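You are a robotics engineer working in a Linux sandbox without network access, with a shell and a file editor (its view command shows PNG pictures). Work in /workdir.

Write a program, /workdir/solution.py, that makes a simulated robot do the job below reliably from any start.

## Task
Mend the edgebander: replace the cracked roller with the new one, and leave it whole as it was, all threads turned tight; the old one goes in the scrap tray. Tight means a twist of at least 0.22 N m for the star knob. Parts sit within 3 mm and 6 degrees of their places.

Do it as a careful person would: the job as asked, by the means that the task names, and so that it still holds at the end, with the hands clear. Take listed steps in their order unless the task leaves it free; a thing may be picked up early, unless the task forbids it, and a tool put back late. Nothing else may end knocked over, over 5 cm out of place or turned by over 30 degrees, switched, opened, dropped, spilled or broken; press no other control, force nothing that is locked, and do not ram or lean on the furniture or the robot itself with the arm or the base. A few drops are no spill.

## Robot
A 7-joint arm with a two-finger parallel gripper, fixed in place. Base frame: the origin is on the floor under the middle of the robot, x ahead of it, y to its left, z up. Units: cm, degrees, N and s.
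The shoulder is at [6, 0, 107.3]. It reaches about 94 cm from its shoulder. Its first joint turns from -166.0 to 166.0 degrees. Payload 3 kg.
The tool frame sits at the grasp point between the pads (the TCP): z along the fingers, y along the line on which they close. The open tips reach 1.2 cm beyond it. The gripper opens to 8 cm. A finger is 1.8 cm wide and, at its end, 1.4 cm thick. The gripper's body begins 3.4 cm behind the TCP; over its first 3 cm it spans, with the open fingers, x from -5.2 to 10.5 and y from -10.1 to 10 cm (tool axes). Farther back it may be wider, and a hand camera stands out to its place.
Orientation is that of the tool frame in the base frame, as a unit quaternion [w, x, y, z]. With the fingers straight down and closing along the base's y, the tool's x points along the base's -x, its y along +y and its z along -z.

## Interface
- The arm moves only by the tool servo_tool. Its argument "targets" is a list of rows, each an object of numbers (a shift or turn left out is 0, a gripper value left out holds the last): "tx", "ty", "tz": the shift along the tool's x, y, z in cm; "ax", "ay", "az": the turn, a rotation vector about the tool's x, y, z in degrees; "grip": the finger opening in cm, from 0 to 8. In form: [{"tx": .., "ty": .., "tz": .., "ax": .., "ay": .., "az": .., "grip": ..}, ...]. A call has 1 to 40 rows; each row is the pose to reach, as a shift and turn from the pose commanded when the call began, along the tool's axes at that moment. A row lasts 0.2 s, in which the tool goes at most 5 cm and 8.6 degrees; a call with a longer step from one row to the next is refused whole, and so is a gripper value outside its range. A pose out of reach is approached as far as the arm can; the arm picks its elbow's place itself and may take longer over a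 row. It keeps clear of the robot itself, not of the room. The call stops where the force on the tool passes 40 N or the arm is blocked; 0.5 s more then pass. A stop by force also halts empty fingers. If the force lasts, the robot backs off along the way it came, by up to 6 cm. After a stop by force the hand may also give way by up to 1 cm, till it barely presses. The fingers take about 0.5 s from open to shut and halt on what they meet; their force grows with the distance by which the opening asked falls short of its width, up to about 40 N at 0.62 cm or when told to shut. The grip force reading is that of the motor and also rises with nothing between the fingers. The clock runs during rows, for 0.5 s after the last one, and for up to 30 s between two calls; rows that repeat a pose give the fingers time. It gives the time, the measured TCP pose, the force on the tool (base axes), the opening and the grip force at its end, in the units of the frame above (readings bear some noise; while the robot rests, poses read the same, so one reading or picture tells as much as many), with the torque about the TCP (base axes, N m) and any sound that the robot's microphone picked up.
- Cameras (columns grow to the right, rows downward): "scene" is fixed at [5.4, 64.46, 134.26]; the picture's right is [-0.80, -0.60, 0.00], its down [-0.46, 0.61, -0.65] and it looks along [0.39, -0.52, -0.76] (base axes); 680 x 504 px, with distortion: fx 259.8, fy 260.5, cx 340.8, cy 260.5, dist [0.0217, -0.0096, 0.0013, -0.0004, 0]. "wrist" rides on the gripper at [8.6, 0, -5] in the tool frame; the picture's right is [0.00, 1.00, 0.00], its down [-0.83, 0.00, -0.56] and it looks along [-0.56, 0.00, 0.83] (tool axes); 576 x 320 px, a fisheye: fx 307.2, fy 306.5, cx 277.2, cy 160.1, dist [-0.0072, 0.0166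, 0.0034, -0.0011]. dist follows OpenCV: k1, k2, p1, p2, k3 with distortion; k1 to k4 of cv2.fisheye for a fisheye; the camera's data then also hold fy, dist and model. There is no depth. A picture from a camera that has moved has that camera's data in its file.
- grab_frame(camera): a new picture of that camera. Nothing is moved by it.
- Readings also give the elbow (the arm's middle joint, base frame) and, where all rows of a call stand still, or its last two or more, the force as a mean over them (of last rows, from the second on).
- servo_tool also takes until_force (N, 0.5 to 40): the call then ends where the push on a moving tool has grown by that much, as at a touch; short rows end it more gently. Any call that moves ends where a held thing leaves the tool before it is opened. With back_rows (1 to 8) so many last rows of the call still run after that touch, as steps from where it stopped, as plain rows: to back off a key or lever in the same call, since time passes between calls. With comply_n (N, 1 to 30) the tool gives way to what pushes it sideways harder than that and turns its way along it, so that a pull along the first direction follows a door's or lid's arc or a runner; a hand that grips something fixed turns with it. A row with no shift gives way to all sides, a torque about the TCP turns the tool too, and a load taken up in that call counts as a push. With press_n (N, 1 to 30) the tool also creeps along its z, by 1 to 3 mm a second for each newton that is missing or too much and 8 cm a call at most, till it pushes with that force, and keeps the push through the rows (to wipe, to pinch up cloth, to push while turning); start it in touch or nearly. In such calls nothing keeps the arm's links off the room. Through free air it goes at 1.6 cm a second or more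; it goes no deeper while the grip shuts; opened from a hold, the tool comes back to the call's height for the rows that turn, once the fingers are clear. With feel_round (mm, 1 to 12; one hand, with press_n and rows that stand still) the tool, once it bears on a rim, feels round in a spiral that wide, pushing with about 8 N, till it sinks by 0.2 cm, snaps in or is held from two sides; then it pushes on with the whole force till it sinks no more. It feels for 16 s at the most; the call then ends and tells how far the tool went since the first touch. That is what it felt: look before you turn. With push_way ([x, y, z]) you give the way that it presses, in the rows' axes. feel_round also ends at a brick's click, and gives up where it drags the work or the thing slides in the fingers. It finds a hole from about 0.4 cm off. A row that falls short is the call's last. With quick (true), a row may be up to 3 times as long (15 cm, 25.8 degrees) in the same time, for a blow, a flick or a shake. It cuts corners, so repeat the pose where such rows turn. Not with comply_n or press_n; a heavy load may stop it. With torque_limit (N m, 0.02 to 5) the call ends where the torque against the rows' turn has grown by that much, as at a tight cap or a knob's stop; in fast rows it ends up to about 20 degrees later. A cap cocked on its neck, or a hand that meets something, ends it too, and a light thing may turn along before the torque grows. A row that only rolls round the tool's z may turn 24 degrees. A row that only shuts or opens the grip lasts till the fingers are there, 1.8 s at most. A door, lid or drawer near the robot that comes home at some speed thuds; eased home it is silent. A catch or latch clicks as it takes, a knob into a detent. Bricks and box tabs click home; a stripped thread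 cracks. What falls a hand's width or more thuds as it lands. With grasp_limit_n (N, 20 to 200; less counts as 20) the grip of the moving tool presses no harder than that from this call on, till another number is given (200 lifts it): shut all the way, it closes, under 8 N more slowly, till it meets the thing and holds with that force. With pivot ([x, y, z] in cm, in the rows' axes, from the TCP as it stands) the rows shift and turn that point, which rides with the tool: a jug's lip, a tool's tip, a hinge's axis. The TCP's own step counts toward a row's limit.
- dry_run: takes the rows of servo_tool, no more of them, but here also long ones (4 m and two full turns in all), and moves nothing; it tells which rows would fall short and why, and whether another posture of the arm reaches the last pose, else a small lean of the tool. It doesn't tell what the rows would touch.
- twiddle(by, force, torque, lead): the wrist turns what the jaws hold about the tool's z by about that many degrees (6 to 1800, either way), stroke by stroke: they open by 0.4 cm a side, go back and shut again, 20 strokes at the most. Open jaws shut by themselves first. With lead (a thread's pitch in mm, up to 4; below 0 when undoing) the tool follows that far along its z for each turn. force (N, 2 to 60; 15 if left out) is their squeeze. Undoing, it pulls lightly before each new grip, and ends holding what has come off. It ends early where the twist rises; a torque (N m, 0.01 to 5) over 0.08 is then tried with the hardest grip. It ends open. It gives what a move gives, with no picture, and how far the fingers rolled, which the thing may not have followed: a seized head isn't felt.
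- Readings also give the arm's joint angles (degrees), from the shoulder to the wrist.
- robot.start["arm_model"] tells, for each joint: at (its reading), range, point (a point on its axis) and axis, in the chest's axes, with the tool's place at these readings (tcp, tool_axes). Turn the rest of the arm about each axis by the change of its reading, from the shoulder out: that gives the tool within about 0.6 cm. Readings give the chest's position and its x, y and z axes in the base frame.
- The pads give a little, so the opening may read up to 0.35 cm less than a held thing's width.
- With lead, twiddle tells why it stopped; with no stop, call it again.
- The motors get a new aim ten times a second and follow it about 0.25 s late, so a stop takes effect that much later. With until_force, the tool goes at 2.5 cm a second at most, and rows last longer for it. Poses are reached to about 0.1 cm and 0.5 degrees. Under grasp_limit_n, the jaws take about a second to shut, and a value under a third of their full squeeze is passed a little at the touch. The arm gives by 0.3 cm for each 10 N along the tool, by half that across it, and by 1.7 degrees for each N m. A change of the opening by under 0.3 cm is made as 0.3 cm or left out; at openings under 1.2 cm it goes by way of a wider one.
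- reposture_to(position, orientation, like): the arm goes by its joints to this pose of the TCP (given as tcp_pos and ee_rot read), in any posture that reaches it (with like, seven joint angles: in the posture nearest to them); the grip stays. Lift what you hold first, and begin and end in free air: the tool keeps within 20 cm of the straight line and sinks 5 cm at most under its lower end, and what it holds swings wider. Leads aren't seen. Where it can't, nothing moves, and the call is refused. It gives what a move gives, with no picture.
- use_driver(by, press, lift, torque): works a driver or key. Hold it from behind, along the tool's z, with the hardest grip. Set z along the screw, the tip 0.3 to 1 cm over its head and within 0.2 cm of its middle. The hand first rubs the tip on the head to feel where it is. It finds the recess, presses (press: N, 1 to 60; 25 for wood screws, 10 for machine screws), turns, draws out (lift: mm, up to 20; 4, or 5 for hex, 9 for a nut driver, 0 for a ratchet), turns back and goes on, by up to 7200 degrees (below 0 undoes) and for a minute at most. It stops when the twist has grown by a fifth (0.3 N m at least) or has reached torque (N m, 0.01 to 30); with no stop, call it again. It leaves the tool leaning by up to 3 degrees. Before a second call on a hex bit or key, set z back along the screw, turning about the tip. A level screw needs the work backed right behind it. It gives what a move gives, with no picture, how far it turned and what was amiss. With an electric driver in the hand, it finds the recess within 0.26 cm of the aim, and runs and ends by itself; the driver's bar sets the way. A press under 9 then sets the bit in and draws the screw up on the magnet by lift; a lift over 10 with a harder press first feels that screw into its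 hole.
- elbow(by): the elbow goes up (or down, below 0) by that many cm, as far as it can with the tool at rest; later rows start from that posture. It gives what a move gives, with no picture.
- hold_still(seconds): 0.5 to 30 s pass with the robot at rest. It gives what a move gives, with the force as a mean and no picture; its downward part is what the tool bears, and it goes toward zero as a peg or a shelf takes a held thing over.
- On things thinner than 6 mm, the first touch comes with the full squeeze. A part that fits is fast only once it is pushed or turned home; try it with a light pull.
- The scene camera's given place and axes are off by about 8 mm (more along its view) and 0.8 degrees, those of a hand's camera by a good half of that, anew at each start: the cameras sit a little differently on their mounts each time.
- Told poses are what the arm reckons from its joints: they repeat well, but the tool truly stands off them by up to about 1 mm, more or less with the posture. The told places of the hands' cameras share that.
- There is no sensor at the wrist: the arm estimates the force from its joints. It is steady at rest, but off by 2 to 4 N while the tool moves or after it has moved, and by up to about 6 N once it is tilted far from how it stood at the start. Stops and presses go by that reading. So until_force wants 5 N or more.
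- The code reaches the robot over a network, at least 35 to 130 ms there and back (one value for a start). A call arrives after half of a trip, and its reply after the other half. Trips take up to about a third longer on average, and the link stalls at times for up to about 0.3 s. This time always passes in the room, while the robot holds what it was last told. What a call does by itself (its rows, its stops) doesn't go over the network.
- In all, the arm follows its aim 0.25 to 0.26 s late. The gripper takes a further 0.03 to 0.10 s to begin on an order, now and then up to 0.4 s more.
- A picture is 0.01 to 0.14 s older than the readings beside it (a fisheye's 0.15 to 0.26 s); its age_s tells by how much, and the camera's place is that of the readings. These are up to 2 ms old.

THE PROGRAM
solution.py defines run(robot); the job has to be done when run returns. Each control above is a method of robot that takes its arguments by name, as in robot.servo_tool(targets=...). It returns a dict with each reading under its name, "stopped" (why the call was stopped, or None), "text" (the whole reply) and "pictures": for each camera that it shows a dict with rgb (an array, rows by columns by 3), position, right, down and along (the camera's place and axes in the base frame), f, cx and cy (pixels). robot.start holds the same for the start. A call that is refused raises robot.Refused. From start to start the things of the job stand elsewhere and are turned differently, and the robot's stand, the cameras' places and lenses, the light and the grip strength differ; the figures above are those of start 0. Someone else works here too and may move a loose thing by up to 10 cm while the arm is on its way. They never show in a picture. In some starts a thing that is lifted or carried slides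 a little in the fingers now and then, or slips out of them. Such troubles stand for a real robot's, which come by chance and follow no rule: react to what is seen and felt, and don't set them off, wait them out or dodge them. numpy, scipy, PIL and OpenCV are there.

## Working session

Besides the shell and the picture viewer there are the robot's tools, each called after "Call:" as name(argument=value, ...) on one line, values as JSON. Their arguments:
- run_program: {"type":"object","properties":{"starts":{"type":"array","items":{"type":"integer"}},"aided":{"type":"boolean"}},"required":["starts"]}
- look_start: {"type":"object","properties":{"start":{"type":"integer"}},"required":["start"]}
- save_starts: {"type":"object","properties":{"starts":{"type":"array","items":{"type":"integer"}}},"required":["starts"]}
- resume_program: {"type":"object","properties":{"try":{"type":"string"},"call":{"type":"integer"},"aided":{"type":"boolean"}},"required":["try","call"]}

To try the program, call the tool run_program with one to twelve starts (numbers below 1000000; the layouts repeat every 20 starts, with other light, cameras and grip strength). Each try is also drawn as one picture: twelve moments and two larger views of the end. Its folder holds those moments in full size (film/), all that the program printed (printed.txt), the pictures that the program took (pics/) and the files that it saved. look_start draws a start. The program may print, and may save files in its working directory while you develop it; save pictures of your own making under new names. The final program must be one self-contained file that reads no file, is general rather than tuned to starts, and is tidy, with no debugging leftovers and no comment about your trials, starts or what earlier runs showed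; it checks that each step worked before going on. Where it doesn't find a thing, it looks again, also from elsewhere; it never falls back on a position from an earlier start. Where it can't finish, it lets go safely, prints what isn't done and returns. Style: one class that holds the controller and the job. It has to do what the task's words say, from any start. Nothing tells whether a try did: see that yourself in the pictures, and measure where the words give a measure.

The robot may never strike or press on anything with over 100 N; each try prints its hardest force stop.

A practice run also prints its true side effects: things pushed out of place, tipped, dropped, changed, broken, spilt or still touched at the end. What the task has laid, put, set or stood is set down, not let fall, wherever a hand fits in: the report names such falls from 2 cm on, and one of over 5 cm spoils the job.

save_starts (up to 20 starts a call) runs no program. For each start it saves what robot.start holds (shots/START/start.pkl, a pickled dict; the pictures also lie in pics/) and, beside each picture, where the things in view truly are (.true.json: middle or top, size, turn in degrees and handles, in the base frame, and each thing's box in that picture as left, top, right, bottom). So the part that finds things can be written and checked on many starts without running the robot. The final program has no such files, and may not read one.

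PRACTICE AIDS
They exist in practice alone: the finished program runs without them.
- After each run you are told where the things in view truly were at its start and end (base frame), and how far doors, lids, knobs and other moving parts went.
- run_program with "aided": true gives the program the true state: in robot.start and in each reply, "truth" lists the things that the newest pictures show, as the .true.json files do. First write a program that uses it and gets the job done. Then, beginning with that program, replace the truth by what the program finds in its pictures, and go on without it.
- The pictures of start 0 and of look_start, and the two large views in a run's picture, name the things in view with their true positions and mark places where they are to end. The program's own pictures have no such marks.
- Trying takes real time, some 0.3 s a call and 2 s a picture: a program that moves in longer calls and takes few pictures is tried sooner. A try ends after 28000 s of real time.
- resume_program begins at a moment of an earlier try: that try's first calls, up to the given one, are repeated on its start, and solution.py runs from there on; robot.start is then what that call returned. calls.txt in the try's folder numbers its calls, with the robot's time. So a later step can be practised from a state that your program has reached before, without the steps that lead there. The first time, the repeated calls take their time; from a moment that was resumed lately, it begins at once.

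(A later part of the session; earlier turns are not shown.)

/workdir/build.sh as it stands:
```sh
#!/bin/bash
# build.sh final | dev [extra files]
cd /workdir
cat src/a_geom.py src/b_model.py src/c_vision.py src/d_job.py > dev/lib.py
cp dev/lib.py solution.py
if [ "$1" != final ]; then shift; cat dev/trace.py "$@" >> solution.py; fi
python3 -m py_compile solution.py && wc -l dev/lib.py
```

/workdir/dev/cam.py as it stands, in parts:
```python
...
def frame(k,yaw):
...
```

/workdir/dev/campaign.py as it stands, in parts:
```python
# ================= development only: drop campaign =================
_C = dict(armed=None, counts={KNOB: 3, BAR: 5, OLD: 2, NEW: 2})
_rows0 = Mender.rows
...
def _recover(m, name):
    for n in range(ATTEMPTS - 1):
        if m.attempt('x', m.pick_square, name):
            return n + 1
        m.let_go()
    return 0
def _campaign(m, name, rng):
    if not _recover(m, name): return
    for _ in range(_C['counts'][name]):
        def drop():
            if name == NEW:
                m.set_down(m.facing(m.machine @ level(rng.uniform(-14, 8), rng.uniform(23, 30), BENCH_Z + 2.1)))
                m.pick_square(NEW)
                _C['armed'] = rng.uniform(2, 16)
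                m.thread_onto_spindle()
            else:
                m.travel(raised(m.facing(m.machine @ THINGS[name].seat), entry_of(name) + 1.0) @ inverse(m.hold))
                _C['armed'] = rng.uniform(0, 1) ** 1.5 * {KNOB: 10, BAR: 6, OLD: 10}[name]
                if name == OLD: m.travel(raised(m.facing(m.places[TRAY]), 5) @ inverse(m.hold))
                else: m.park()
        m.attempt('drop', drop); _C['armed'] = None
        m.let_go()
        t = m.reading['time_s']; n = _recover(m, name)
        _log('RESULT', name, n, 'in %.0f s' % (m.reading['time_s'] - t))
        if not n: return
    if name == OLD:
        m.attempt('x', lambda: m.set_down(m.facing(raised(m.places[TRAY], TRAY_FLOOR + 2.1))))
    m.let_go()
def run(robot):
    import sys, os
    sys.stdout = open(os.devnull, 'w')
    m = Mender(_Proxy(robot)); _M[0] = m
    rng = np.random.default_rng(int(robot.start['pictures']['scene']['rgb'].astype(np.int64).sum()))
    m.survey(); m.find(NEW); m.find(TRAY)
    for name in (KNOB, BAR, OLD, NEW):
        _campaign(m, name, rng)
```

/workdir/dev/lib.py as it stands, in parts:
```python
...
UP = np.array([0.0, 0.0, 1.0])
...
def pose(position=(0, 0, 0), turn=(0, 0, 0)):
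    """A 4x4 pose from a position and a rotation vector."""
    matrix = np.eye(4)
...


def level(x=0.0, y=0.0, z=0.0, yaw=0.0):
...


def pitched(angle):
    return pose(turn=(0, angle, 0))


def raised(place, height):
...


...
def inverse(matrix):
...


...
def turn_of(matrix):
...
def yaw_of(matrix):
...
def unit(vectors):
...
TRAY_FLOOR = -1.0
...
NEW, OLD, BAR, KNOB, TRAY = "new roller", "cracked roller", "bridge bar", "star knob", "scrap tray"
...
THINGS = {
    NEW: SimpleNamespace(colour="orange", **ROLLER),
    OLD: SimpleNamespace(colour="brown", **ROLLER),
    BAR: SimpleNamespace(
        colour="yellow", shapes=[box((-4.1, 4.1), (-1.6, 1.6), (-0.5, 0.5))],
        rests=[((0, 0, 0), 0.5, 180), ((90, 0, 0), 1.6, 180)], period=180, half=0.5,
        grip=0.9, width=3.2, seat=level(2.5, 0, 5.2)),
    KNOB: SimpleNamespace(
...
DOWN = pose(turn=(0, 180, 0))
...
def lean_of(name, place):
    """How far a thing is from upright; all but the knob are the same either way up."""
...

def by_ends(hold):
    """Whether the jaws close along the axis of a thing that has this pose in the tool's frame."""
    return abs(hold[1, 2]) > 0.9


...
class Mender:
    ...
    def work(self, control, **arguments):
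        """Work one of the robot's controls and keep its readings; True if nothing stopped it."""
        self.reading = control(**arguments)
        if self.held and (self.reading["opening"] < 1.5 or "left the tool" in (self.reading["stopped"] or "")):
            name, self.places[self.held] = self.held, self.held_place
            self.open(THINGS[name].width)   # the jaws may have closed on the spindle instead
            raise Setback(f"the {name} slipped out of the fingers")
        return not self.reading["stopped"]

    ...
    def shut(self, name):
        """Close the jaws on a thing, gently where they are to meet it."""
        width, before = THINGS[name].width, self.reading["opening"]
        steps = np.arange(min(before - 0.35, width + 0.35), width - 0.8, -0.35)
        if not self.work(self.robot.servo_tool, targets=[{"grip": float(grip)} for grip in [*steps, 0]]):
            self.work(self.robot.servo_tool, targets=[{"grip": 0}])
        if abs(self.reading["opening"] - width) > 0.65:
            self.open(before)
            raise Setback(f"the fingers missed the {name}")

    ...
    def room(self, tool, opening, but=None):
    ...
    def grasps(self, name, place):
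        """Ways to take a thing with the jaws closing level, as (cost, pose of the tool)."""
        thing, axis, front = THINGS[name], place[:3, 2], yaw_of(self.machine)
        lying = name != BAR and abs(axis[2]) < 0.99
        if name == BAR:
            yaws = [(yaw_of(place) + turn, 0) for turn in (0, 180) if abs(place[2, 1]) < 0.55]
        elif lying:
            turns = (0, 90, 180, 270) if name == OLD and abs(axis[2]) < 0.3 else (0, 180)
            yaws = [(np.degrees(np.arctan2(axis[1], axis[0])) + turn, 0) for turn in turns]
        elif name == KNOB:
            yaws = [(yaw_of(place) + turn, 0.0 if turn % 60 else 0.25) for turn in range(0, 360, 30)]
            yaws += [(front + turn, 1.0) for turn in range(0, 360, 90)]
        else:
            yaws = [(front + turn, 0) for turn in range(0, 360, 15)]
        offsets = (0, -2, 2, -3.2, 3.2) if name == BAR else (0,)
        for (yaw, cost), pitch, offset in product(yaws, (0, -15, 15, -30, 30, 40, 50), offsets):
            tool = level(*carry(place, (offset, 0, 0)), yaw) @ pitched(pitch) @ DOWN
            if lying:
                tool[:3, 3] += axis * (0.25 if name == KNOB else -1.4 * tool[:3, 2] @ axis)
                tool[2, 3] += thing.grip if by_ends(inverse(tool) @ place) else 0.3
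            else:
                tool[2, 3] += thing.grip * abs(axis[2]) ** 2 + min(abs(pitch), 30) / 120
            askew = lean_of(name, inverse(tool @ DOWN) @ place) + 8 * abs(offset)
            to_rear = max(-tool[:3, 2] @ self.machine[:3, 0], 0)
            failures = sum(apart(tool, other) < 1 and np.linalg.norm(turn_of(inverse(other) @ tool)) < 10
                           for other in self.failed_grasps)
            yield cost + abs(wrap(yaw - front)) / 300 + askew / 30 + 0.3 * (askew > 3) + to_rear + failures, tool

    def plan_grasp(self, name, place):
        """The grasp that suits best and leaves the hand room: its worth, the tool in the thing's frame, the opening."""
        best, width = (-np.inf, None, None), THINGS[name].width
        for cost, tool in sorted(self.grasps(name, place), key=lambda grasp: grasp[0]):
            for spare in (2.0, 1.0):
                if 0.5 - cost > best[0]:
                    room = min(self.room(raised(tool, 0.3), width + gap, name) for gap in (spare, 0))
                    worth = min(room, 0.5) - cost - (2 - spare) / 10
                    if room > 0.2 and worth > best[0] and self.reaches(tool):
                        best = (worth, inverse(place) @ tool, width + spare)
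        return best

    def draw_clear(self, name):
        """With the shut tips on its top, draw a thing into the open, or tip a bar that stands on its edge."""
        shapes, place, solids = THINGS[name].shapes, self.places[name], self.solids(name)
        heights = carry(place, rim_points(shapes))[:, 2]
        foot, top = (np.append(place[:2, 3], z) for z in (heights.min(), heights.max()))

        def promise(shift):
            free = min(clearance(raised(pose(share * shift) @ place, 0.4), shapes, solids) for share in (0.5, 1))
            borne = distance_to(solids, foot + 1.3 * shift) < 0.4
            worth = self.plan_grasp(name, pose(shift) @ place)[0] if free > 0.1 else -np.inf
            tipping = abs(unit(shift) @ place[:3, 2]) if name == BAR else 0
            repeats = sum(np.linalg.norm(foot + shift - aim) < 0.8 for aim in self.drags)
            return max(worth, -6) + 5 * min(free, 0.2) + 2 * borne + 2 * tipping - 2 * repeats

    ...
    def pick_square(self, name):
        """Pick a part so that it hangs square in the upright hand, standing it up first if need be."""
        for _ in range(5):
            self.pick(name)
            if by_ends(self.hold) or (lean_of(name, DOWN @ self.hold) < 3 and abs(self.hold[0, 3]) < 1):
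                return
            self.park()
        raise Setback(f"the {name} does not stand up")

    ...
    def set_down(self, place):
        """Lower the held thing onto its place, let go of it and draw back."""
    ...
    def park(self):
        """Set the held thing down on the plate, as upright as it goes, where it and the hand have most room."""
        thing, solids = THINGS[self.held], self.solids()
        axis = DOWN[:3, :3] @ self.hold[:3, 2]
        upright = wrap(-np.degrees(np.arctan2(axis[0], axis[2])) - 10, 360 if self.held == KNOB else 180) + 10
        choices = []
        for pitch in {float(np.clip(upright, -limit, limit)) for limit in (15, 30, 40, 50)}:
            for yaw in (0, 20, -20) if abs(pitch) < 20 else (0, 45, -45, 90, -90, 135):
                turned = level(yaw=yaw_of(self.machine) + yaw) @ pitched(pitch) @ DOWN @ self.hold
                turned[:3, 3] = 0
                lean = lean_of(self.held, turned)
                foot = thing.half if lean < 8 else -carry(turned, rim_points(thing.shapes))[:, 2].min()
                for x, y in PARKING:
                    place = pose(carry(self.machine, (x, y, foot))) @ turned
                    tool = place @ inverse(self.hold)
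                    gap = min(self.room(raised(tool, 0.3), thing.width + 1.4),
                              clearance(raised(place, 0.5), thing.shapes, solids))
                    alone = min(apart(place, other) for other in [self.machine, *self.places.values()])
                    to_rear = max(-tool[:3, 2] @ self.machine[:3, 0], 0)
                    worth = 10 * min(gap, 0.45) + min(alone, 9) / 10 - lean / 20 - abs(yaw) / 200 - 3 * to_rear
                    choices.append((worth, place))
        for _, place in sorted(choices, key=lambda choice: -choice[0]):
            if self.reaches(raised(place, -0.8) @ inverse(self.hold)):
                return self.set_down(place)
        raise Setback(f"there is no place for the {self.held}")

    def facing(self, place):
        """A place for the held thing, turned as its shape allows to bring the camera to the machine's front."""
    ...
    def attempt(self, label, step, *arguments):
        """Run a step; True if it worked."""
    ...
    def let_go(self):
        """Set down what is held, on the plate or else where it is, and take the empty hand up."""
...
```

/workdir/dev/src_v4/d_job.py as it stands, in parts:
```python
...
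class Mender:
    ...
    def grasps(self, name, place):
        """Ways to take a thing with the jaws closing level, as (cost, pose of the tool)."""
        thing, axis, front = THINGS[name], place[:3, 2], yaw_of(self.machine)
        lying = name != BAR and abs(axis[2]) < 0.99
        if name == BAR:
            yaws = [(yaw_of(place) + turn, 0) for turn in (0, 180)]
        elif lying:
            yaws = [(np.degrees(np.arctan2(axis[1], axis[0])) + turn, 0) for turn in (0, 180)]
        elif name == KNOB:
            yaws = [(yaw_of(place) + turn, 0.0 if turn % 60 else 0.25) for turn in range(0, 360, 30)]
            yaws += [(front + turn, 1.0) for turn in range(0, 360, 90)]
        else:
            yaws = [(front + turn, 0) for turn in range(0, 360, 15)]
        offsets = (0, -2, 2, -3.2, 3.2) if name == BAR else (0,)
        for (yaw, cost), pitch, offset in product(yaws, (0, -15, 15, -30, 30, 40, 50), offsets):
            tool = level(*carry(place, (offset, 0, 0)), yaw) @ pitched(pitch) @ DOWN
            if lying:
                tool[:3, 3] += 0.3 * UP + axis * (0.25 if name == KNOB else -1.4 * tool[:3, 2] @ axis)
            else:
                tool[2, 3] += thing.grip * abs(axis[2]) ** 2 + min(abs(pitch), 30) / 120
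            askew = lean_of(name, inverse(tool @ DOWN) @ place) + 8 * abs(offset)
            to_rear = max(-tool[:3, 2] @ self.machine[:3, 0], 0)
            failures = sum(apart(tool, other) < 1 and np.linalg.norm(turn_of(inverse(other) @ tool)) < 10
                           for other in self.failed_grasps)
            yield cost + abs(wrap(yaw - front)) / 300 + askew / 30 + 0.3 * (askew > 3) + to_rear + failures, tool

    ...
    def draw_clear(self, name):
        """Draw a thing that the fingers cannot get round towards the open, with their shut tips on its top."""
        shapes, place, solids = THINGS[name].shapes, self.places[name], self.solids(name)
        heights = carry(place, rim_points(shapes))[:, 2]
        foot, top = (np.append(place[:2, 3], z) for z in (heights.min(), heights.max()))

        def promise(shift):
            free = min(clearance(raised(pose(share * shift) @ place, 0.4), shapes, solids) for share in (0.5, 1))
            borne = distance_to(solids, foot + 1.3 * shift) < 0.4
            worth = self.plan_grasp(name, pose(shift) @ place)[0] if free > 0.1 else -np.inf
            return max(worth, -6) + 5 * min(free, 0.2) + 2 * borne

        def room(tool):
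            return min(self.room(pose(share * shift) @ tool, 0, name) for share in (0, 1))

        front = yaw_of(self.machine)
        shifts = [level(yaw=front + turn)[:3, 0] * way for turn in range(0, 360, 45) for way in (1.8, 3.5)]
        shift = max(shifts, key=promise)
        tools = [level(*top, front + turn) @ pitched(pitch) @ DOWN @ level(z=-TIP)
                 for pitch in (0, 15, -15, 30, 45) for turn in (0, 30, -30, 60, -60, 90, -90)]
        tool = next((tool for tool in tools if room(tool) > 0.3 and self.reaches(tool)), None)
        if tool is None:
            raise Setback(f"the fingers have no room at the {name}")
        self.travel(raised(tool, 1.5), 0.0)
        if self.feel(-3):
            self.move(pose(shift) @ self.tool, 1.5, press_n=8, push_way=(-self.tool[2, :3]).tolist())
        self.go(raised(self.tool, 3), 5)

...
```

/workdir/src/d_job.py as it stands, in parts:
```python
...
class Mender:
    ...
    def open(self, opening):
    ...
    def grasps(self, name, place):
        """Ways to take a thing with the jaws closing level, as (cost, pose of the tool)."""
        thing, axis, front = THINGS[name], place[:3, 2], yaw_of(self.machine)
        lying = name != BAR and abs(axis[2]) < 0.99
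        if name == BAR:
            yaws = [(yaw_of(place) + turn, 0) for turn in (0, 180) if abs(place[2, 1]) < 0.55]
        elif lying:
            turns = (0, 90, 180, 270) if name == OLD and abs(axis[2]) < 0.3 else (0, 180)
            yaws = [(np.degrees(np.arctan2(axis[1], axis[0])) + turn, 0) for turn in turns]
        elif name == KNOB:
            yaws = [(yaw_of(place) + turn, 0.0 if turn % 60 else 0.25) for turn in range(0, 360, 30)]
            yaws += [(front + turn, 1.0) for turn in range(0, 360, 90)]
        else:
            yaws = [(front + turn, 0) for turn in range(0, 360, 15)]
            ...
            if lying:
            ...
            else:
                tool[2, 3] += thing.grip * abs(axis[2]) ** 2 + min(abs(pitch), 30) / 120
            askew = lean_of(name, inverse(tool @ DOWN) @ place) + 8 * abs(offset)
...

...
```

```bash
cd /workdir; for r in 041_start181 042_start180 043_start188; do echo == $r; grep -o "TRUE bridge bar \[[^]]*\] y[-0-9]* t[0-9]*\|TRUE cracked roller \[[^]]*\] y[-0-9]* t[0-9]*\|plan_grasp.*\|'press_n.*F\[[^]]*\]\|SETBACK.*missed.*\|.*passed its limit" runs/$r/log.txt | sed "s/'press_n.*}/drag/" | grep -v "^draw_clear\|plan_grasp none"| cut -c1-150 | head -20; done; grep -c "passed its limit" runs/029_start18[08]/log.txt
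```

```text
== 041_start181
TRUE bridge bar [-1.99  3.24  1.36] y10 t40
TRUE cracked roller [-0.01 -0.15  2.46] y2 t0
drag (-3.61 3.31 3.84 y-30.1 t0.3) o0.00 F[2.1, 2.0, 6.4]
TRUE bridge bar [-2.2   3.03  1.36] y17 t37
drag (-5.45 3.06 3.80 y-30.1 t0.2) o0.00 F[5.4, 4.8, 8.5]
TRUE bridge bar [-2.34  2.89  1.36] y19 t38
TRUE cracked roller [-0.01 -0.15  2.46] y3 t0
drag (-2.47 6.48 3.40 y-29.9 t0.2) o0.00 F[0.2, -2.5, 7.4]
TRUE bridge bar [-2.27  2.96  1.36] y16 t37
TRUE cracked roller [-0.01 -0.15  2.46] y1 t0
drag (-2.29 4.64 3.76 y-30.2 t0.3) o0.00 F[5.2, -5.8, 7.3]
TRUE bridge bar [-2.2   3.03  1.26] y15 t36
TRUE cracked roller [-0.01 -0.15  2.46] y0 t0
drag (-3.25 4.29 3.79 y-60.1 t0.5) o0.00 F[5.0, -1.0, 8.4]
TRUE bridge bar [-2.2   3.03  1.36] y15 t37
drag (-4.72 5.68 3.08 y-30.1 t0.1) o0.00 F[0.1, -1.3, 0.7]
drag (0.24 5.54 3.76 y-29.9 t0.1) o0.00 F[-0.2, -5.4, 4.9]
TRUE bridge bar [-1.99  3.1   1.26] y12 t36
TRUE cracked roller [-0.01 -0.15  2.46] y-3 t0
drag (-3.42 3.91 3.87 y0.0 t0.2) o0.00 F[-1.6, -2.1, 7.2]
== 042_start180
TRUE bridge bar [2.62 5.23 1.73] y-176 t164
TRUE cracked roller [0.02 0.06 2.53] y0 t0
      #16 servo t1248 {drag (4.09 5.28 2.66 y-0.3 t0.9) o0.00 F[1.0, 1.5, -0.6] Tz-0.12 q7 -2 STOP stopped in row 7: the force on the tool passed its 
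TRUE bridge bar [3.18 5.23 0.73] y-179 t177
drag (6.85 5.49 2.36 y60.0 t14.9) o0.00 F[-0.2, -1.3, 8.8]
TRUE bridge bar [6.58 5.39 0.53] y-179 t180
drag (8.33 4.26 2.32 y29.8 t14.7) o0.00 F[-1.1, 1.4, 7.9]
TRUE bridge bar [7.92 4.19 0.53] y-179 t180
plan_grasp [(9.99 4.15 1.34 y0.8 t0.0) 5.20]
TRUE bridge bar [-6.4  15.17  0.53] y-180 t180
plan_grasp [(-6.43 15.05 1.36 y-0.2 t0.0) 5.20]
== 043_start188
TRUE bridge bar [-2.73 -2.3   1.54] y-108 t90
TRUE cracked roller [3.45 3.42 2.04] y36 t90
      #27 servo t1604 {drag (3.86 3.54 5.28 y-0.0 t0.1) o0.00 F[-0.5, 0.5, -0.8] Tz0.01 q7 13 STOP stopped in row 4: the force on the tool passed its 
TRUE cracked roller [3.35 3.62 1.94] y35 t90
drag (1.85 3.52 5.80 y0.2 t0.7) o0.00 F[4.0, 3.3, 10.4]
TRUE cracked roller [3.35 3.72 2.04] y37 t90
drag (4.58 4.67 5.54 y-0.4 t0.4) o0.00 F[-5.8, -5.0, 10.0]
TRUE cracked roller [3.65 3.92 2.04] y36 t90
drag (2.17 3.74 5.69 y0.2 t0.7) o0.00 F[4.5, 0.3, 10.8]
TRUE cracked roller [4.15 3.33 2.04] y36 t90
drag (3.04 4.44 5.27 y0.1 t0.6) o0.00 F[2.9, -1.3, 7.0]
TRUE cracked roller [3.65 4.02 2.04] y36 t90
      #121 servo t1746 {drag (4.63 3.82 5.27 y-0.3 t0.3) o0.00 F[-0.1, -1.1, 1.0] Tz-0.08 q7 11 STOP stopped in row 5: the force on the tool passed it
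TRUE cracked roller [3.75 3.92 1.94] y36 t90
drag (5.56 3.69 5.89 y-0.2 t0.1) o0.00 F[-3.8, -1.9, 8.4]
TRUE cracked roller [3.74 4.12 2.04] y37 t90
drag (7.29 3.86 4.94 y0.2 t0.1) o0.00 F[-1.6, -1.3, 1.5]
runs/029_start180/log.txt:2
runs/029_start188/log.txt:2
```

```bash
cd /workdir; cat > dev/sub.py <<'E'
def sub(path, old, new):
    path='/workdir/src/'+path
    s=open(path).read(); assert s.count(old)==1,(old,s.count(old)); open(path,'w').write(s.replace(old,new))
E
cd dev; python3 - <<'E'
from sub import sub
J='d_job.py'
sub(J,"if abs(place[2, 1]) < 0.55]","if abs(place[2, 1]) < 0.8]")
sub(J,"thing.grip * abs(axis[2]) ** 2 + min(abs(pitch), 30) / 120","thing.grip * axis[2] ** 2 - 0.7 * abs(place[2, 1]) + min(abs(pitch), 30) / 120")
E
cd ..; ./build.sh dev dev/resume_hard.py
```

```text
1173 dev/lib.py
```

Call:
resume_program(try="029_start181", call=525, aided=true)

```text
start 181: the program ran to its end; ended at 1387 s after 191 calls; force stops 1, the hardest at 40 N; side effects: none; picture: runs/044_start181/film.png
truly, at the start (base frame, cm): roller middle [12.5, 42.8, 76.1], turned -105.0 degrees; bridge bar middle [36.8, 35.4, 81.6], turned -45.0 degrees; star knob middle [35.1, 33.7, 83.2], turned -45.0 degrees; cracked roller middle [35.1, 33.7, 78.9], turned -45.0 degrees; scrap top [7.1, 62.2, 74.4], turned -45.0 degrees; screw foot middle [50.8, 19.9, 75.6], turned -45.0 degrees; screw foot middle [56.8, 26.0, 75.6], turned -45.0 degrees; screw foot middle [44.8, 13.9, 75.6], turned -45.0 degrees; leg socket middle [56.7, 14.0, 75.7], turned -47.0 degrees; screw foot middle [62.8, 32.0, 75.6], turned -45.0 degrees; leg socket middle [62.7, 20.0, 75.7], turned -43.0 degrees; leg socket middle [50.7, 8.0, 75.7], turned -51.0 degrees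; leg socket middle [68.7, 26.0, 75.7], turned -39.0 degrees
truly, at the end (base frame, cm): roller middle [12.5, 42.8, 76.1], turned -105.0 degrees; bridge bar middle [33.9, 38.1, 78.0], turned -35.0 degrees; cracked roller middle [35.1, 33.6, 78.9], turned -43.0 degrees; scrap top [7.1, 62.2, 74.4], turned -45.0 degrees; screw foot middle [50.8, 19.9, 75.6], turned -45.0 degrees; screw foot middle [56.8, 26.0, 75.6], turned -45.0 degrees; screw foot middle [62.8, 32.0, 75.6], turned -45.0 degrees; leg socket middle [56.7, 14.0, 75.7], turned -47.0 degrees; leg socket middle [62.7, 20.0, 75.7], turned -43.0 degrees; edgebander leaflet middle [37.1, 76.5, 87.3], turned -35.0 degrees; scrap tray middle [7.1, 62.2, 75.4], turned -45.0 degrees; leg socket middle [68.7, 26.0, 75.7], turned -39.0 degrees
Setback in the step 'x': the bridge bar is nowhere to be seen.
Setback in the step 'x': the bridge bar is nowhere to be seen.
Setback in the step 'x': the bridge bar is nowhere to be seen.
Setback in the step 'x': the bridge bar is nowhere to be seen.
Setback in the step 'x': the arm does not reach.
Setback in the step 'x': the fingers missed the bridge bar.
Setback in the step 'x': the bridge bar lay too close to something.
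Setback in the step 'x': the bridge bar lay too close to something.
```

```bash
cd /workdir; r=$(ls runs | tail -1); grep -o "TRUE bridge bar \[[^]]*\] y[-0-9]* t[0-9]*\|plan_grasp.*\|'press_n.*F\[[^]]*\]\|SETBACK.*\|.*passed its limit\|out of reach.*" runs/$r/log.txt | sed "s/'press_n.*}/drag/" | grep -v "^draw_clear\|plan_grasp none"| cut -c1-190 | head -20
```

```text
TRUE bridge bar [-1.99  3.24  1.36] y10 t40
SETBACK in find : the bridge bar is nowhere to be seen
SETBACK in find : the bridge bar is nowhere to be seen
SETBACK in find : the bridge bar is nowhere to be seen
SETBACK in find : the bridge bar is nowhere to be seen
plan_grasp [(-5.17 2.76 1.76 y9.8 t30.0) 5.20]
SETBACK in pick : the arm does not reach
plan_grasp [(-5.16 2.75 1.61 y-170.2 t15.0) 5.20]
SETBACK in pick : the fingers missed the bridge bar
TRUE bridge bar [-1.78  3.32  1.56] y-80 t90
drag (1.57 3.32 4.38 y90.3 t0.2) o0.00 F[-2.8, -2.1, 7.4]
SETBACK in pick : the bridge bar lay too close to something
TRUE bridge bar [1.48 3.32 1.56] y-61 t90
      #188 servo t1381 {drag (2.33 4.12 4.38 y60.2 t0.0) o0.00 F[-0.2, 0.3, 0.1] Tz-0.26 q7 -19 STOP stopped in row 6: the force on the tool passed its limit
SETBACK in pick : the bridge bar lay too close to something
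```

```bash
cd /workdir/dev; python3 - <<'E'
from sub import sub
J='d_job.py'; M='b_model.py'
sub(M,'''def by_ends(hold):
    """Whether the jaws close along the axis of a thing that has this pose in the tool's frame."""
    return abs(hold[1, 2]) > 0.9
''','''def axial(hold):
    """Whether the jaws close along the bore of a part that has this pose in the tool's frame."""
    return abs(hold[1, 2]) > 0.9


def width_in(name, hold):
    return 2 * THINGS[name].half if axial(hold) else THINGS[name].width
''')
sub(M,"rests=[((0, 0, 0), 0.5, 180), ((90, 0, 0), 1.6, 180)], period=180, half=0.5,\n        grip=0.9,",
      "rests=[((0, 0, 0), 0.5, 180), ((40, 0, 0), 1.4, 360), ((90, 0, 0), 1.6, 180)],\n        period=180, half=0.5, grip=0.9,")
sub(J,'''        if self.held and (self.reading["opening"] < 1.5 or "left the tool" in (self.reading["stopped"] or "")):
''','''        if self.held and (self.reading["opening"] < 0.45 * width_in(self.held, self.hold)
                          or "left the tool" in (self.reading["stopped"] or "")):
''')
sub(J,'''        width, before = THINGS[name].width, self.reading["opening"]''','''        width, before = width_in(name, inverse(self.tool) @ self.places[name]), self.reading["opening"]''')
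sub(J," for turn in (0, 180) if abs(place[2, 1]) < 0.8]"," for turn in (0, 180)]")
sub(J,'''            if lying:
                tool[:3, 3] += axis * (0.25 if name == KNOB else -1.4 * tool[:3, 2] @ axis)
                tool[2, 3] += thing.grip if by_ends(inverse(tool) @ place) else 0.3
''','''            if axial(inverse(tool) @ place):
                tool[2, 3] += 1.9
            elif lying:
                tool[:3, 3] += 0.3 * UP + axis * (0.25 if name == KNOB else -1.4 * tool[:3, 2] @ axis)
''')
sub(J,'''        best, width = (-np.inf, None, None), THINGS[name].width
        for cost, tool in sorted(self.grasps(name, place), key=lambda grasp: grasp[0]):
''','''        best = (-np.inf, None, None)
        for cost, tool in sorted(self.grasps(name, place), key=lambda grasp: grasp[0]):
            width = width_in(name, inverse(tool) @ place)
''')
sub(J,'''        """With the shut tips on its top, draw a thing into the open, or tip a bar that stands on its edge."""''',
'''        """Draw a thing that the fingers cannot get round towards the open, with their shut tips on its top."""''')
sub(J,'''            tipping = abs(unit(shift) @ place[:3, 2]) if name == BAR else 0
''','')
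sub(J,"+ 2 * borne + 2 * tipping - 2 * repeats","+ 2 * borne - 2 * repeats - shift @ self.machine[:3, 0] / 10")
sub(J,'''            if by_ends(self.hold) or (lean_of(name, DOWN @ self.hold) < 3 and abs(self.hold[0, 3]) < 1):
''','''            upright = lean_of(name, DOWN @ self.hold) < 3 and abs(self.hold[0, 3]) < 1
            if upright or (name == OLD and axial(self.hold)):
''')
sub(J,'''        axis = DOWN[:3, :3] @ self.hold[:3, 2]
''','''        axis = DOWN[:3, :3] @ self.hold[:3, 1 if axial(self.hold) else 2]
''')
sub(J,'''        choices = []
        for pitch in {float(np.clip(upright, -limit, limit)) for limit in (15, 30, 40, 50)}:
''','''        pitches = {float(np.clip(upright, -limit, limit)) for limit in (15, 30, 40, 50)}
        rolls = (-25, 25) if axial(self.hold) else (0,)     # a bar on its edge is set down leaning, to tip flat
        choices = []
        for pitch, roll in product(pitches, rolls):
''')
sub(J,"level(yaw=yaw_of(self.machine) + yaw) @ pitched(pitch) @ DOWN @ self.hold\n",
      "level(yaw=yaw_of(self.machine) + yaw) @ pose(turn=(roll, 0, 0))\n                turned = turned @ pitched(pitch) @ DOWN @ self.hold\n")
sub(J,"self.room(raised(tool, 0.3), thing.width + 1.4)","self.room(raised(tool, 0.3), width_in(self.held, self.hold) + 1.4)")
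E
cd ..; python3 - <<'E'
import re
s=open('/workdir/src/b_model.py').read()
s=s.replace('''def pitched(angle):''','''XX''') if False else s
E
sed -i 's/by_ends/axial/' dev/plan_test.py; ./build.sh dev dev/resume_hard.py; awk 'length>120' dev/lib.py; cd dev; python3 plan_test.py
```

```text
1183 dev/lib.py
182 cracked roller grasp -2.95 (4.38 5.19 4.00 y46.0 t0.0) 6.2 True
183 cracked roller grasp -3.23 (2.79 3.96 3.99 y58.3 t0.0) 6.2 True
188 cracked roller (3.36 3.14 2.07 y35.8 t90.0) drag to [ 2.1  4.4 -0. ] tool (3.36 3.14 6.87 y0.0 t0.0) 3 s
188 cracked roller (3.36 3.14 2.07 y35.8 t90.0) drag to [ 4.6  4.4 -0. ] tool (3.36 3.14 6.87 y0.0 t0.0) 6 s
187 cracked roller grasp -2.81 (10.78 4.62 0.74 y0.7 t15.0) 5.2 False
186 bridge bar (1.62 -2.83 1.58 y0.6 t90.0) drag to [-0.2 -2.8 -0. ] tool (4.58 -3.07 5.84 y-60.0 t15.0) 8 s
186 bridge bar (1.62 -2.83 1.58 y0.6 t90.0) drag to [ 5.1 -2.8 -0. ] tool (1.62 -2.83 5.88 y-60.0 t0.0) 14 s
187 bridge bar grasp -3.88 (3.36 -4.16 3.48 y-22.2 t15.0) 2.0 True
188 bridge bar grasp -3.36 (-4.83 -1.84 3.50 y-9.0 t15.0) 3.0 True
193 bridge bar (4.38 3.83 0.49 y-35.7 t0.0) drag to [ 6.2  3.8 -0. ] tool (4.38 4.14 3.65 y90.0 t15.0) 1 s
193 bridge bar (4.38 3.83 0.49 y-35.7 t0.0) drag to [ 5.7  2.6 -0. ] tool (7.25 2.20 3.53 y-0.0 t30.0) 2 s
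180 bridge bar (2.37 5.28 2.26 y4.8 t17.7) drag to [0.6 5.3 0.5] tool (2.37 5.28 6.76 y0.0 t0.0) 7 s
180 bridge bar (2.37 5.28 2.26 y4.8 t17.7) drag to [0.6 5.3 0.5] tool (2.37 5.28 6.76 y0.0 t0.0) 12 s
181 bridge bar grasp -2.37 (-5.17 2.74 1.69 y10.1 t30.0) 5.2 False
```

Call:
resume_program(try="029_start188", call=688, aided=true)

```text
start 188: the program ran to its end; ended at 1413 s after 59 calls; force stops 0; side effects: none; picture: runs/045_start188/film.png
truly, at the start (base frame, cm): roller middle [60.2, 17.1, 76.1], turned 44.0 degrees; bridge bar middle [66.1, -11.0, 81.6], turned -90.0 degrees; star knob middle [63.6, -11.0, 83.2], turned -90.0 degrees; cracked roller middle [63.6, -11.0, 78.9], turned -90.0 degrees; scrap top [64.0, 29.0, 74.4], turned -90.0 degrees; screw foot middle [56.5, -31.8, 75.6], turned -90.0 degrees; screw foot middle [65.0, -31.8, 75.6], turned -90.0 degrees
truly, at the end (base frame, cm): roller middle [60.2, 17.1, 76.1], turned 44.0 degrees; bridge bar middle [57.3, -15.0, 76.9], turned 110.0 degrees; star knob middle [58.9, -32.0, 75.1], turned 87.0 degrees; cracked roller middle [63.6, -11.0, 78.9], turned -88.0 degrees; scrap top [64.0, 29.0, 74.4], turned -90.0 degrees; screw foot middle [55.1, -31.9, 75.6], turned -88.0 degrees; screw foot middle [65.0, -31.9, 75.6], turned -90.0 degrees; screw foot middle [73.5, -31.8, 75.6], turned -90.0 degrees; leg socket middle [56.5, -40.2, 75.7], turned -96.0 degrees; leg socket middle [65.0, -40.2, 75.7], turned -92.0 degrees; screw foot middle [82.0, -31.8, 75.6], turned -90.0 degrees; leg socket middle [73.5, -40.2, 75.7], turned -88.0 degrees; leg socket middle [82.0, -40.2, 75.7], turned -84.0 degrees
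RECOVERED bridge bar 1
```

Call:
resume_program(try="029_start181", call=525, aided=true)

```text
start 181: the program ran to its end; ended at 1244 s after 97 calls; force stops 0; side effects: none; picture: runs/046_start181/film.png
truly, at the start (base frame, cm): roller middle [12.5, 42.8, 76.1], turned -105.0 degrees; bridge bar middle [36.8, 35.4, 81.6], turned -45.0 degrees; star knob middle [35.1, 33.7, 83.2], turned -45.0 degrees; cracked roller middle [35.1, 33.7, 78.9], turned -45.0 degrees; scrap top [7.1, 62.2, 74.4], turned -45.0 degrees; screw foot middle [50.8, 19.9, 75.6], turned -45.0 degrees; screw foot middle [56.8, 26.0, 75.6], turned -45.0 degrees; screw foot middle [44.8, 13.9, 75.6], turned -45.0 degrees; leg socket middle [56.7, 14.0, 75.7], turned -47.0 degrees; screw foot middle [62.8, 32.0, 75.6], turned -45.0 degrees; leg socket middle [62.7, 20.0, 75.7], turned -43.0 degrees; leg socket middle [50.7, 8.0, 75.7], turned -51.0 degrees; leg socket middle [68.7, 26.0, 75.7], turned -39.0 degrees
truly, at the end (base frame, cm): roller middle [12.5, 42.8, 76.1], turned -105.0 degrees; bridge bar middle [33.5, 26.5, 76.9], turned -25.0 degrees; star knob middle [41.6, 5.8, 75.1], turned -163.0 degrees; cracked roller middle [35.1, 33.6, 78.9], turned -43.0 degrees; scrap top [7.1, 62.2, 74.4], turned -45.0 degrees; screw foot middle [45.4, 13.6, 75.6], turned -37.0 degrees; screw foot middle [50.8, 19.9, 75.6], turned -45.0 degrees; screw foot middle [56.8, 26.0, 75.6], turned -45.0 degrees; leg socket middle [50.7, 8.0, 75.7], turned -51.0 degrees; leg socket middle [56.7, 14.0, 75.7], turned -47.0 degrees; screw foot middle [62.8, 32.0, 75.6], turned -45.0 degrees; leg socket middle [62.7, 20.0, 75.7], turned -43.0 degrees; leg socket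 middle [68.7, 26.0, 75.7], turned -39.0 degrees
Setback in the step 'x': the arm does not reach.
Setback in the step 'x': the fingers missed the bridge bar.
RECOVERED bridge bar 3
```

Call:
resume_program(try="029_start187", call=643, aided=true)

```text
start 187: the program ran to its end; ended at 1196 s after 32 calls; force stops 0; side effects: none; picture: runs/047_start187/film.png
truly, at the start (base frame, cm): roller middle [29.4, 49.7, 76.1], turned -14.0 degrees; bridge bar middle [51.0, 35.4, 81.6], turned -45.0 degrees; star knob middle [49.2, 33.7, 83.2], turned -45.0 degrees; cracked roller middle [49.2, 33.7, 78.9], turned -45.0 degrees; scrap top [21.2, 62.2, 74.4], turned -45.0 degrees; edgebander leaflet middle [55.5, 59.0, 87.3], turned -43.0 degrees; screw foot middle [58.9, 13.9, 75.6], turned -45.0 degrees
truly, at the end (base frame, cm): roller middle [29.4, 49.7, 76.1], turned -14.0 degrees; bridge bar middle [42.1, 32.0, 76.9], turned -65.0 degrees; star knob middle [64.5, 17.1, 75.5], turned 37.0 degrees; cracked roller middle [49.2, 33.7, 78.9], turned -45.0 degrees; scrap top [21.2, 62.2, 74.4], turned -45.0 degrees; screw foot middle [58.6, 13.5, 75.6], turned -51.0 degrees; edgebander leaflet middle [55.5, 59.0, 87.3], turned -43.0 degrees; screw foot middle [68.0, 19.6, 75.6], turned -70.0 degrees; screw foot middle [70.9, 26.0, 75.6], turned -45.0 degrees; leg socket middle [64.8, 8.0, 75.7], turned -51.0 degrees; leg socket middle [70.9, 14.0, 75.7], turned -47.0 degrees; screw foot middle [76.9, 32.0, 75.6], turned -45.0 degrees; leg socket middle [76.9, 20.0, 75.7], turned -43.0 degrees; scrap tray middle [21.2, 62.2, 75.4], turned -45.0 degrees; leg socket middle [82.9, 26.0, 75.7], turned -39.0 degrees
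RECOVERED bridge bar 1
```

```bash
cd /workdir; cat > dev/rec.sh <<'E'
for r in $(ls /workdir/runs | tail -$1); do echo == $r; grep -o "TRUE bridge bar \[[^]]*\] y[-0-9]* t[0-9]*\|plan_grasp.*\|^set_down.*\|'press_n.*F\[[^]]*\]\|SETBACK.*\|.*passed its limit\|out of reach.*" /workdir/runs/$r/log.txt | sed "s/'press_n.*}/drag/" | grep -v "^draw_clear\|plan_grasp none"| cut -c1-130 | head -${2:-14}; done
E
bash dev/rec.sh 3
```

```text
== 045_start188
TRUE bridge bar [-2.83 -2.    1.54] y-99 t90
plan_grasp [(-4.82 -1.86 3.52 y-8.9 t30.0) 3.00]
set_down [(-6.20 4.00 2.59 y173.6 t115.0)]
TRUE bridge bar [-6.36  4.49  0.44] y179 t0
plan_grasp [(-6.41 4.33 1.40 y-0.8 t0.0) 5.20]
set_down [(-6.20 -4.00 0.50 y20.0 t0.1)]
== 046_start181
TRUE bridge bar [-1.99  3.24  1.36] y10 t40
plan_grasp [(-5.19 2.76 1.72 y9.6 t30.0) 5.20]
SETBACK in pick : the arm does not reach
plan_grasp [(-5.12 2.76 1.50 y-170.3 t15.0) 5.20]
SETBACK in pick : the fingers missed the bridge bar
TRUE bridge bar [-1.99  3.24  1.56] y101 t90
plan_grasp [(-3.91 3.03 3.47 y9.5 t15.0) 2.00]
set_down [(-6.20 -4.00 1.66 y19.8 t64.8)]
TRUE bridge bar [-6.73 -2.91  0.46] y21 t0
plan_grasp [(-6.70 -2.82 1.37 y20.7 t0.0) 5.20]
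set_down [(-6.20 -4.00 0.50 y20.0 t0.2)]
== 047_start187
TRUE bridge bar [ 6.67 -8.4   0.45] y-33 t0
plan_grasp [(6.60 -8.47 1.38 y-32.8 t0.0) 5.20]
set_down [(-6.20 4.00 0.50 y-19.9 t0.3)]
```

```bash
cd /workdir; python3 - <<'E'
s=open('dev/campaign.py').read()
s=s.replace("counts={KNOB: 3, BAR: 5, OLD: 2, NEW: 2}","counts={KNOB: 3, BAR: 4, OLD: 3, NEW: 0}")
s=s.replace("        if not n: return\n    if name == OLD:\n        m.attempt('x', lambda: m.set_down(m.facing(raised(m.places[TRAY], TRAY_FLOOR + 2.1))))",
"        if not n: return\n        if axial(m.hold): break\n    if name == OLD:\n        m.attempt('x', lambda: m.set_down(m.facing(raised(m.places[TRAY], TRAY_FLOOR + 2.1) @ DOWN @ pose(turn=turn_of(m.hold)))))")
s=s.replace("for name in (KNOB, BAR, OLD, NEW):","for name in (KNOB, BAR, OLD):")
s=s.replace("""        if m.attempt('x', m.pick_square, name):
            return n + 1
""","""        if m.attempt('x', m.pick_square, name):
            return n + 1
        _C['unseen'] = 0 if name in m.places else _C.get('unseen', 0) + 1
        if _C['unseen'] >= 2: _C['unseen'] = 0; m.let_go(); break
""")
open('dev/campaign.py','w').write(s)
E
./build.sh dev dev/campaign.py
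```

```text
1183 dev/lib.py
```

Call:
run_program(starts=[180,181,182,183,186,187,188,193], aided=true)

```text
start 180: the program ran to its end; ended at 1093 s after 582 calls; force stops 0; side effects: eb knob on the floor; picture: runs/048_start180/film.png
truly, at the start (base frame, cm): roller middle [14.8, 56.3, 76.1], turned -36.0 degrees; bridge bar middle [40.4, 46.0, 81.6], turned -45.0 degrees; star knob middle [38.6, 44.3, 83.2], turned -45.0 degrees; cracked roller middle [38.6, 44.3, 78.9], turned -45.0 degrees; scrap top [21.0, 65.1, 74.4], turned 125.0 degrees; screw foot middle [48.3, 24.5, 75.6], turned -45.0 degrees; screw foot middle [54.3, 30.5, 75.6], turned -45.0 degrees; leg socket middle [54.2, 18.6, 75.7], turned -51.0 degrees
truly, at the end (base frame, cm): roller middle [14.8, 56.3, 76.1], turned -36.0 degrees; bridge bar middle [35.7, 46.4, 77.8], turned -31.0 degrees; cracked roller middle [38.6, 44.2, 78.9], turned -46.0 degrees; scrap top [21.0, 65.1, 74.4], turned 125.0 degrees; screw foot middle [54.3, 30.5, 75.6], turned -45.0 degrees; screw foot middle [48.3, 24.5, 75.6], turned -45.0 degrees; screw foot middle [60.3, 36.6, 75.6], turned -45.0 degrees; scrap tray middle [21.0, 65.1, 75.4], turned 125.0 degrees; screw foot middle [66.3, 42.6, 75.6], turned -45.0 degrees; edgebander leaflet middle [48.4, 73.8, 87.3], turned -27.0 degrees; leg socket middle [60.2, 24.6, 75.7], turned -47.0 degrees; leg socket middle [54.2, 18.6, 75.7], turned -51.0 degrees; leg socket middle [66.3, 30.6, 75.7], turned -43.0 degrees; leg socket middle [72.3, 36.6, 75.7], turned -39.0 degrees

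start 181: the program ran to its end; ended at 882 s after 408 calls; force stops 0; side effects: eb knob on the floor; picture: runs/048_start181/film.png
truly, at the start (base frame, cm): roller middle [12.5, 42.8, 76.1], turned -105.0 degrees; bridge bar middle [36.8, 35.4, 81.6], turned -45.0 degrees; star knob middle [35.1, 33.7, 83.2], turned -45.0 degrees; cracked roller middle [35.1, 33.7, 78.9], turned -45.0 degrees; scrap top [7.1, 62.2, 74.4], turned -45.0 degrees; screw foot middle [50.8, 19.9, 75.6], turned -45.0 degrees; screw foot middle [56.8, 26.0, 75.6], turned -45.0 degrees; screw foot middle [44.8, 13.9, 75.6], turned -45.0 degrees; leg socket middle [56.7, 14.0, 75.7], turned -47.0 degrees; screw foot middle [62.8, 32.0, 75.6], turned -45.0 degrees; leg socket middle [62.7, 20.0, 75.7], turned -43.0 degrees; leg socket middle [50.7, 8.0, 75.7], turned -51.0 degrees; leg socket middle [68.7, 26.0, 75.7], turned -39.0 degrees
truly, at the end (base frame, cm): roller middle [12.5, 42.8, 76.1], turned -105.0 degrees; bridge bar middle [36.9, 30.9, 76.9], turned 129.0 degrees; cracked roller middle [7.7, 63.0, 76.5], turned -135.0 degrees; scrap top [7.1, 62.2, 74.4], turned -45.0 degrees; scrap tray middle [7.1, 62.2, 75.4], turned -45.0 degrees; edgebander leaflet middle [37.1, 76.5, 87.3], turned -35.0 degrees

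start 182: the program ran to its end; ended at 1125 s after 610 calls; force stops 0; side effects: none; picture: runs/048_start182/film.png
truly, at the start (base frame, cm): roller middle [26.0, 51.9, 76.1], turned 153.0 degrees; bridge bar middle [47.4, 39.0, 81.6], turned -45.0 degrees; star knob middle [45.7, 37.2, 83.2], turned -45.0 degrees; cracked roller middle [45.7, 37.2, 78.9], turned -45.0 degrees; scrap top [17.7, 65.8, 74.4], turned -45.0 degrees; edgebander leaflet middle [59.2, 61.2, 87.3], turned -56.0 degrees; screw foot middle [61.4, 23.5, 75.6], turned -45.0 degrees; screw foot middle [55.4, 17.5, 75.6], turned -45.0 degrees; scrap tray middle [17.7, 65.8, 75.4], turned -45.0 degrees; screw foot middle [67.4, 29.5, 75.6], turned -45.0 degrees
truly, at the end (base frame, cm): roller middle [26.0, 51.9, 76.1], turned 153.0 degrees; bridge bar middle [44.2, 30.0, 76.9], turned 155.0 degrees; star knob middle [30.3, 37.0, 75.5], turned 19.0 degrees; cracked roller middle [17.8, 65.9, 76.4], turned -134.0 degrees; scrap top [17.7, 65.8, 74.4], turned -45.0 degrees; scrap tray middle [17.7, 65.8, 75.4], turned -45.0 degrees; edgebander leaflet middle [59.2, 61.2, 87.3], turned -56.0 degrees

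start 183: the program ran to its end; ended at 1082 s after 594 calls; force stops 1, the hardest at 40 N; side effects: none; picture: runs/048_start183/film.png
truly, at the start (base frame, cm): roller middle [14.6, 43.3, 76.1], turned -104.0 degrees; bridge bar middle [40.4, 39.0, 81.6], turned -45.0 degrees; star knob middle [38.6, 37.2, 83.2], turned -45.0 degrees; cracked roller middle [38.6, 37.2, 78.9], turned -45.0 degrees; scrap top [12.7, 56.7, 74.4], turned -124.0 degrees; scrap tray middle [12.7, 56.7, 75.4], turned -124.0 degrees
truly, at the end (base frame, cm): roller middle [14.6, 43.3, 76.1], turned -104.0 degrees; bridge bar middle [37.2, 29.9, 76.9], turned -25.0 degrees; star knob middle [22.8, 37.9, 75.1], turned -164.0 degrees; cracked roller middle [12.8, 56.8, 76.4], turned 46.0 degrees; scrap top [12.7, 56.7, 74.4], turned -124.0 degrees; scrap tray middle [12.7, 56.7, 75.4], turned -124.0 degrees; edgebander leaflet middle [46.2, 68.5, 87.3], turned -43.0 degrees

start 186: the program ran to its end; ended at 1273 s after 668 calls; force stops 0; side effects: eb knob on the floor; picture: runs/048_start186/film.png
truly, at the start (base frame, cm): roller middle [23.1, 58.7, 76.1], turned -168.0 degrees; bridge bar middle [43.9, 42.5, 81.6], turned -45.0 degrees; star knob middle [42.1, 40.7, 83.2], turned -45.0 degrees; cracked roller middle [42.1, 40.7, 78.9], turned -45.0 degrees; scrap top [14.1, 69.3, 74.4], turned -45.0 degrees; screw foot middle [51.8, 21.0, 75.6], turned -45.0 degrees; screw foot middle [57.8, 27.0, 75.6], turned -45.0 degrees; screw foot middle [63.9, 33.0, 75.6], turned -45.0 degrees; leg socket middle [57.8, 15.1, 75.7], turned -51.0 degrees; leg socket middle [63.8, 21.1, 75.7], turned -47.0 degrees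; screw foot middle [69.9, 39.0, 75.6], turned -45.0 degrees; leg socket middle [69.8, 27.1, 75.7], turned -43.0 degrees
truly, at the end (base frame, cm): roller middle [23.1, 58.7, 76.1], turned -168.0 degrees; bridge bar middle [41.0, 45.2, 76.9], turned -27.0 degrees; star knob middle [-9.1, 25.7, 1.5], turned -142.0 degrees; cracked roller middle [14.1, 69.3, 76.5], turned 28.0 degrees; scrap top [14.1, 69.3, 74.4], turned -45.0 degrees; scrap tray middle [14.1, 69.3, 75.4], turned -45.0 degrees; edgebander leaflet middle [36.8, 76.4, 87.3], turned -50.0 degrees

start 187: the program ran to its end; ended at 1415 s after 844 calls; force stops 0; side effects: none; picture: runs/048_start187/film.png
truly, at the start (base frame, cm): roller middle [29.4, 49.7, 76.1], turned -14.0 degrees; bridge bar middle [51.0, 35.4, 81.6], turned -45.0 degrees; star knob middle [49.2, 33.7, 83.2], turned -45.0 degrees; cracked roller middle [49.2, 33.7, 78.9], turned -45.0 degrees; scrap top [21.2, 62.2, 74.4], turned -45.0 degrees; edgebander leaflet middle [55.5, 59.0, 87.3], turned -43.0 degrees; screw foot middle [58.9, 13.9, 75.6], turned -45.0 degrees
truly, at the end (base frame, cm): roller middle [29.4, 49.7, 76.1], turned -14.0 degrees; bridge bar middle [42.0, 32.0, 76.9], turned 115.0 degrees; star knob middle [18.4, -8.0, 5.7], turned 131.0 degrees; cracked roller middle [21.3, 62.1, 76.5], turned -143.0 degrees; scrap top [21.2, 62.3, 74.4], turned -45.0 degrees; scrap tray middle [21.2, 62.3, 75.4], turned -45.0 degrees; edgebander leaflet middle [57.6, 61.7, 87.3], turned -36.0 degrees

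start 188: the program ran to its end; ended at 1365 s after 772 calls; force stops 1, the hardest at 40 N; side effects: eb knob on the floor; eb roller old was dropped, not set down; picture: runs/048_start188/film.png
truly, at the start (base frame, cm): roller middle [60.2, 17.1, 76.1], turned 44.0 degrees; bridge bar middle [66.1, -11.0, 81.6], turned -90.0 degrees; star knob middle [63.6, -11.0, 83.2], turned -90.0 degrees; cracked roller middle [63.6, -11.0, 78.9], turned -90.0 degrees; scrap top [64.0, 29.0, 74.4], turned -90.0 degrees; screw foot middle [56.5, -31.8, 75.6], turned -90.0 degrees; screw foot middle [65.0, -31.8, 75.6], turned -90.0 degrees
truly, at the end (base frame, cm): roller middle [60.2, 17.1, 76.1], turned 44.0 degrees; bridge bar middle [57.4, -15.1, 76.9], turned -70.0 degrees; star knob middle [0.5, -28.9, 1.1], turned 51.0 degrees; cracked roller middle [88.5, -2.4, 76.1], turned 31.0 degrees; scrap top [64.0, 29.0, 74.4], turned -90.0 degrees; screw foot middle [56.5, -31.8, 75.6], turned -90.0 degrees

start 193: the program ran to its end; ended at 1049 s after 531 calls; force stops 0; side effects: eb knob on the floor; picture: runs/048_start193/film.png
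truly, at the start (base frame, cm): roller middle [19.8, 46.5, 76.1], turned 120.0 degrees; bridge bar middle [47.4, 39.0, 81.6], turned -45.0 degrees; star knob middle [45.7, 37.2, 83.2], turned -45.0 degrees; cracked roller middle [45.7, 37.2, 78.9], turned -45.0 degrees; scrap top [17.7, 65.8, 74.4], turned -45.0 degrees; scrap tray middle [17.7, 65.8, 75.4], turned -45.0 degrees
truly, at the end (base frame, cm): roller middle [19.8, 46.5, 76.1], turned 120.0 degrees; bridge bar middle [60.5, 28.2, 74.5], turned -98.0 degrees; star knob middle [-59.6, -17.5, 1.5], turned -142.0 degrees; cracked roller middle [17.6, 65.8, 76.5], turned -119.0 degrees; scrap top [17.7, 65.8, 74.4], turned -45.0 degrees; scrap tray middle [17.7, 65.8, 75.4], turned -45.0 degrees; edgebander leaflet middle [55.2, 67.9, 87.3], turned -39.0 degrees
```

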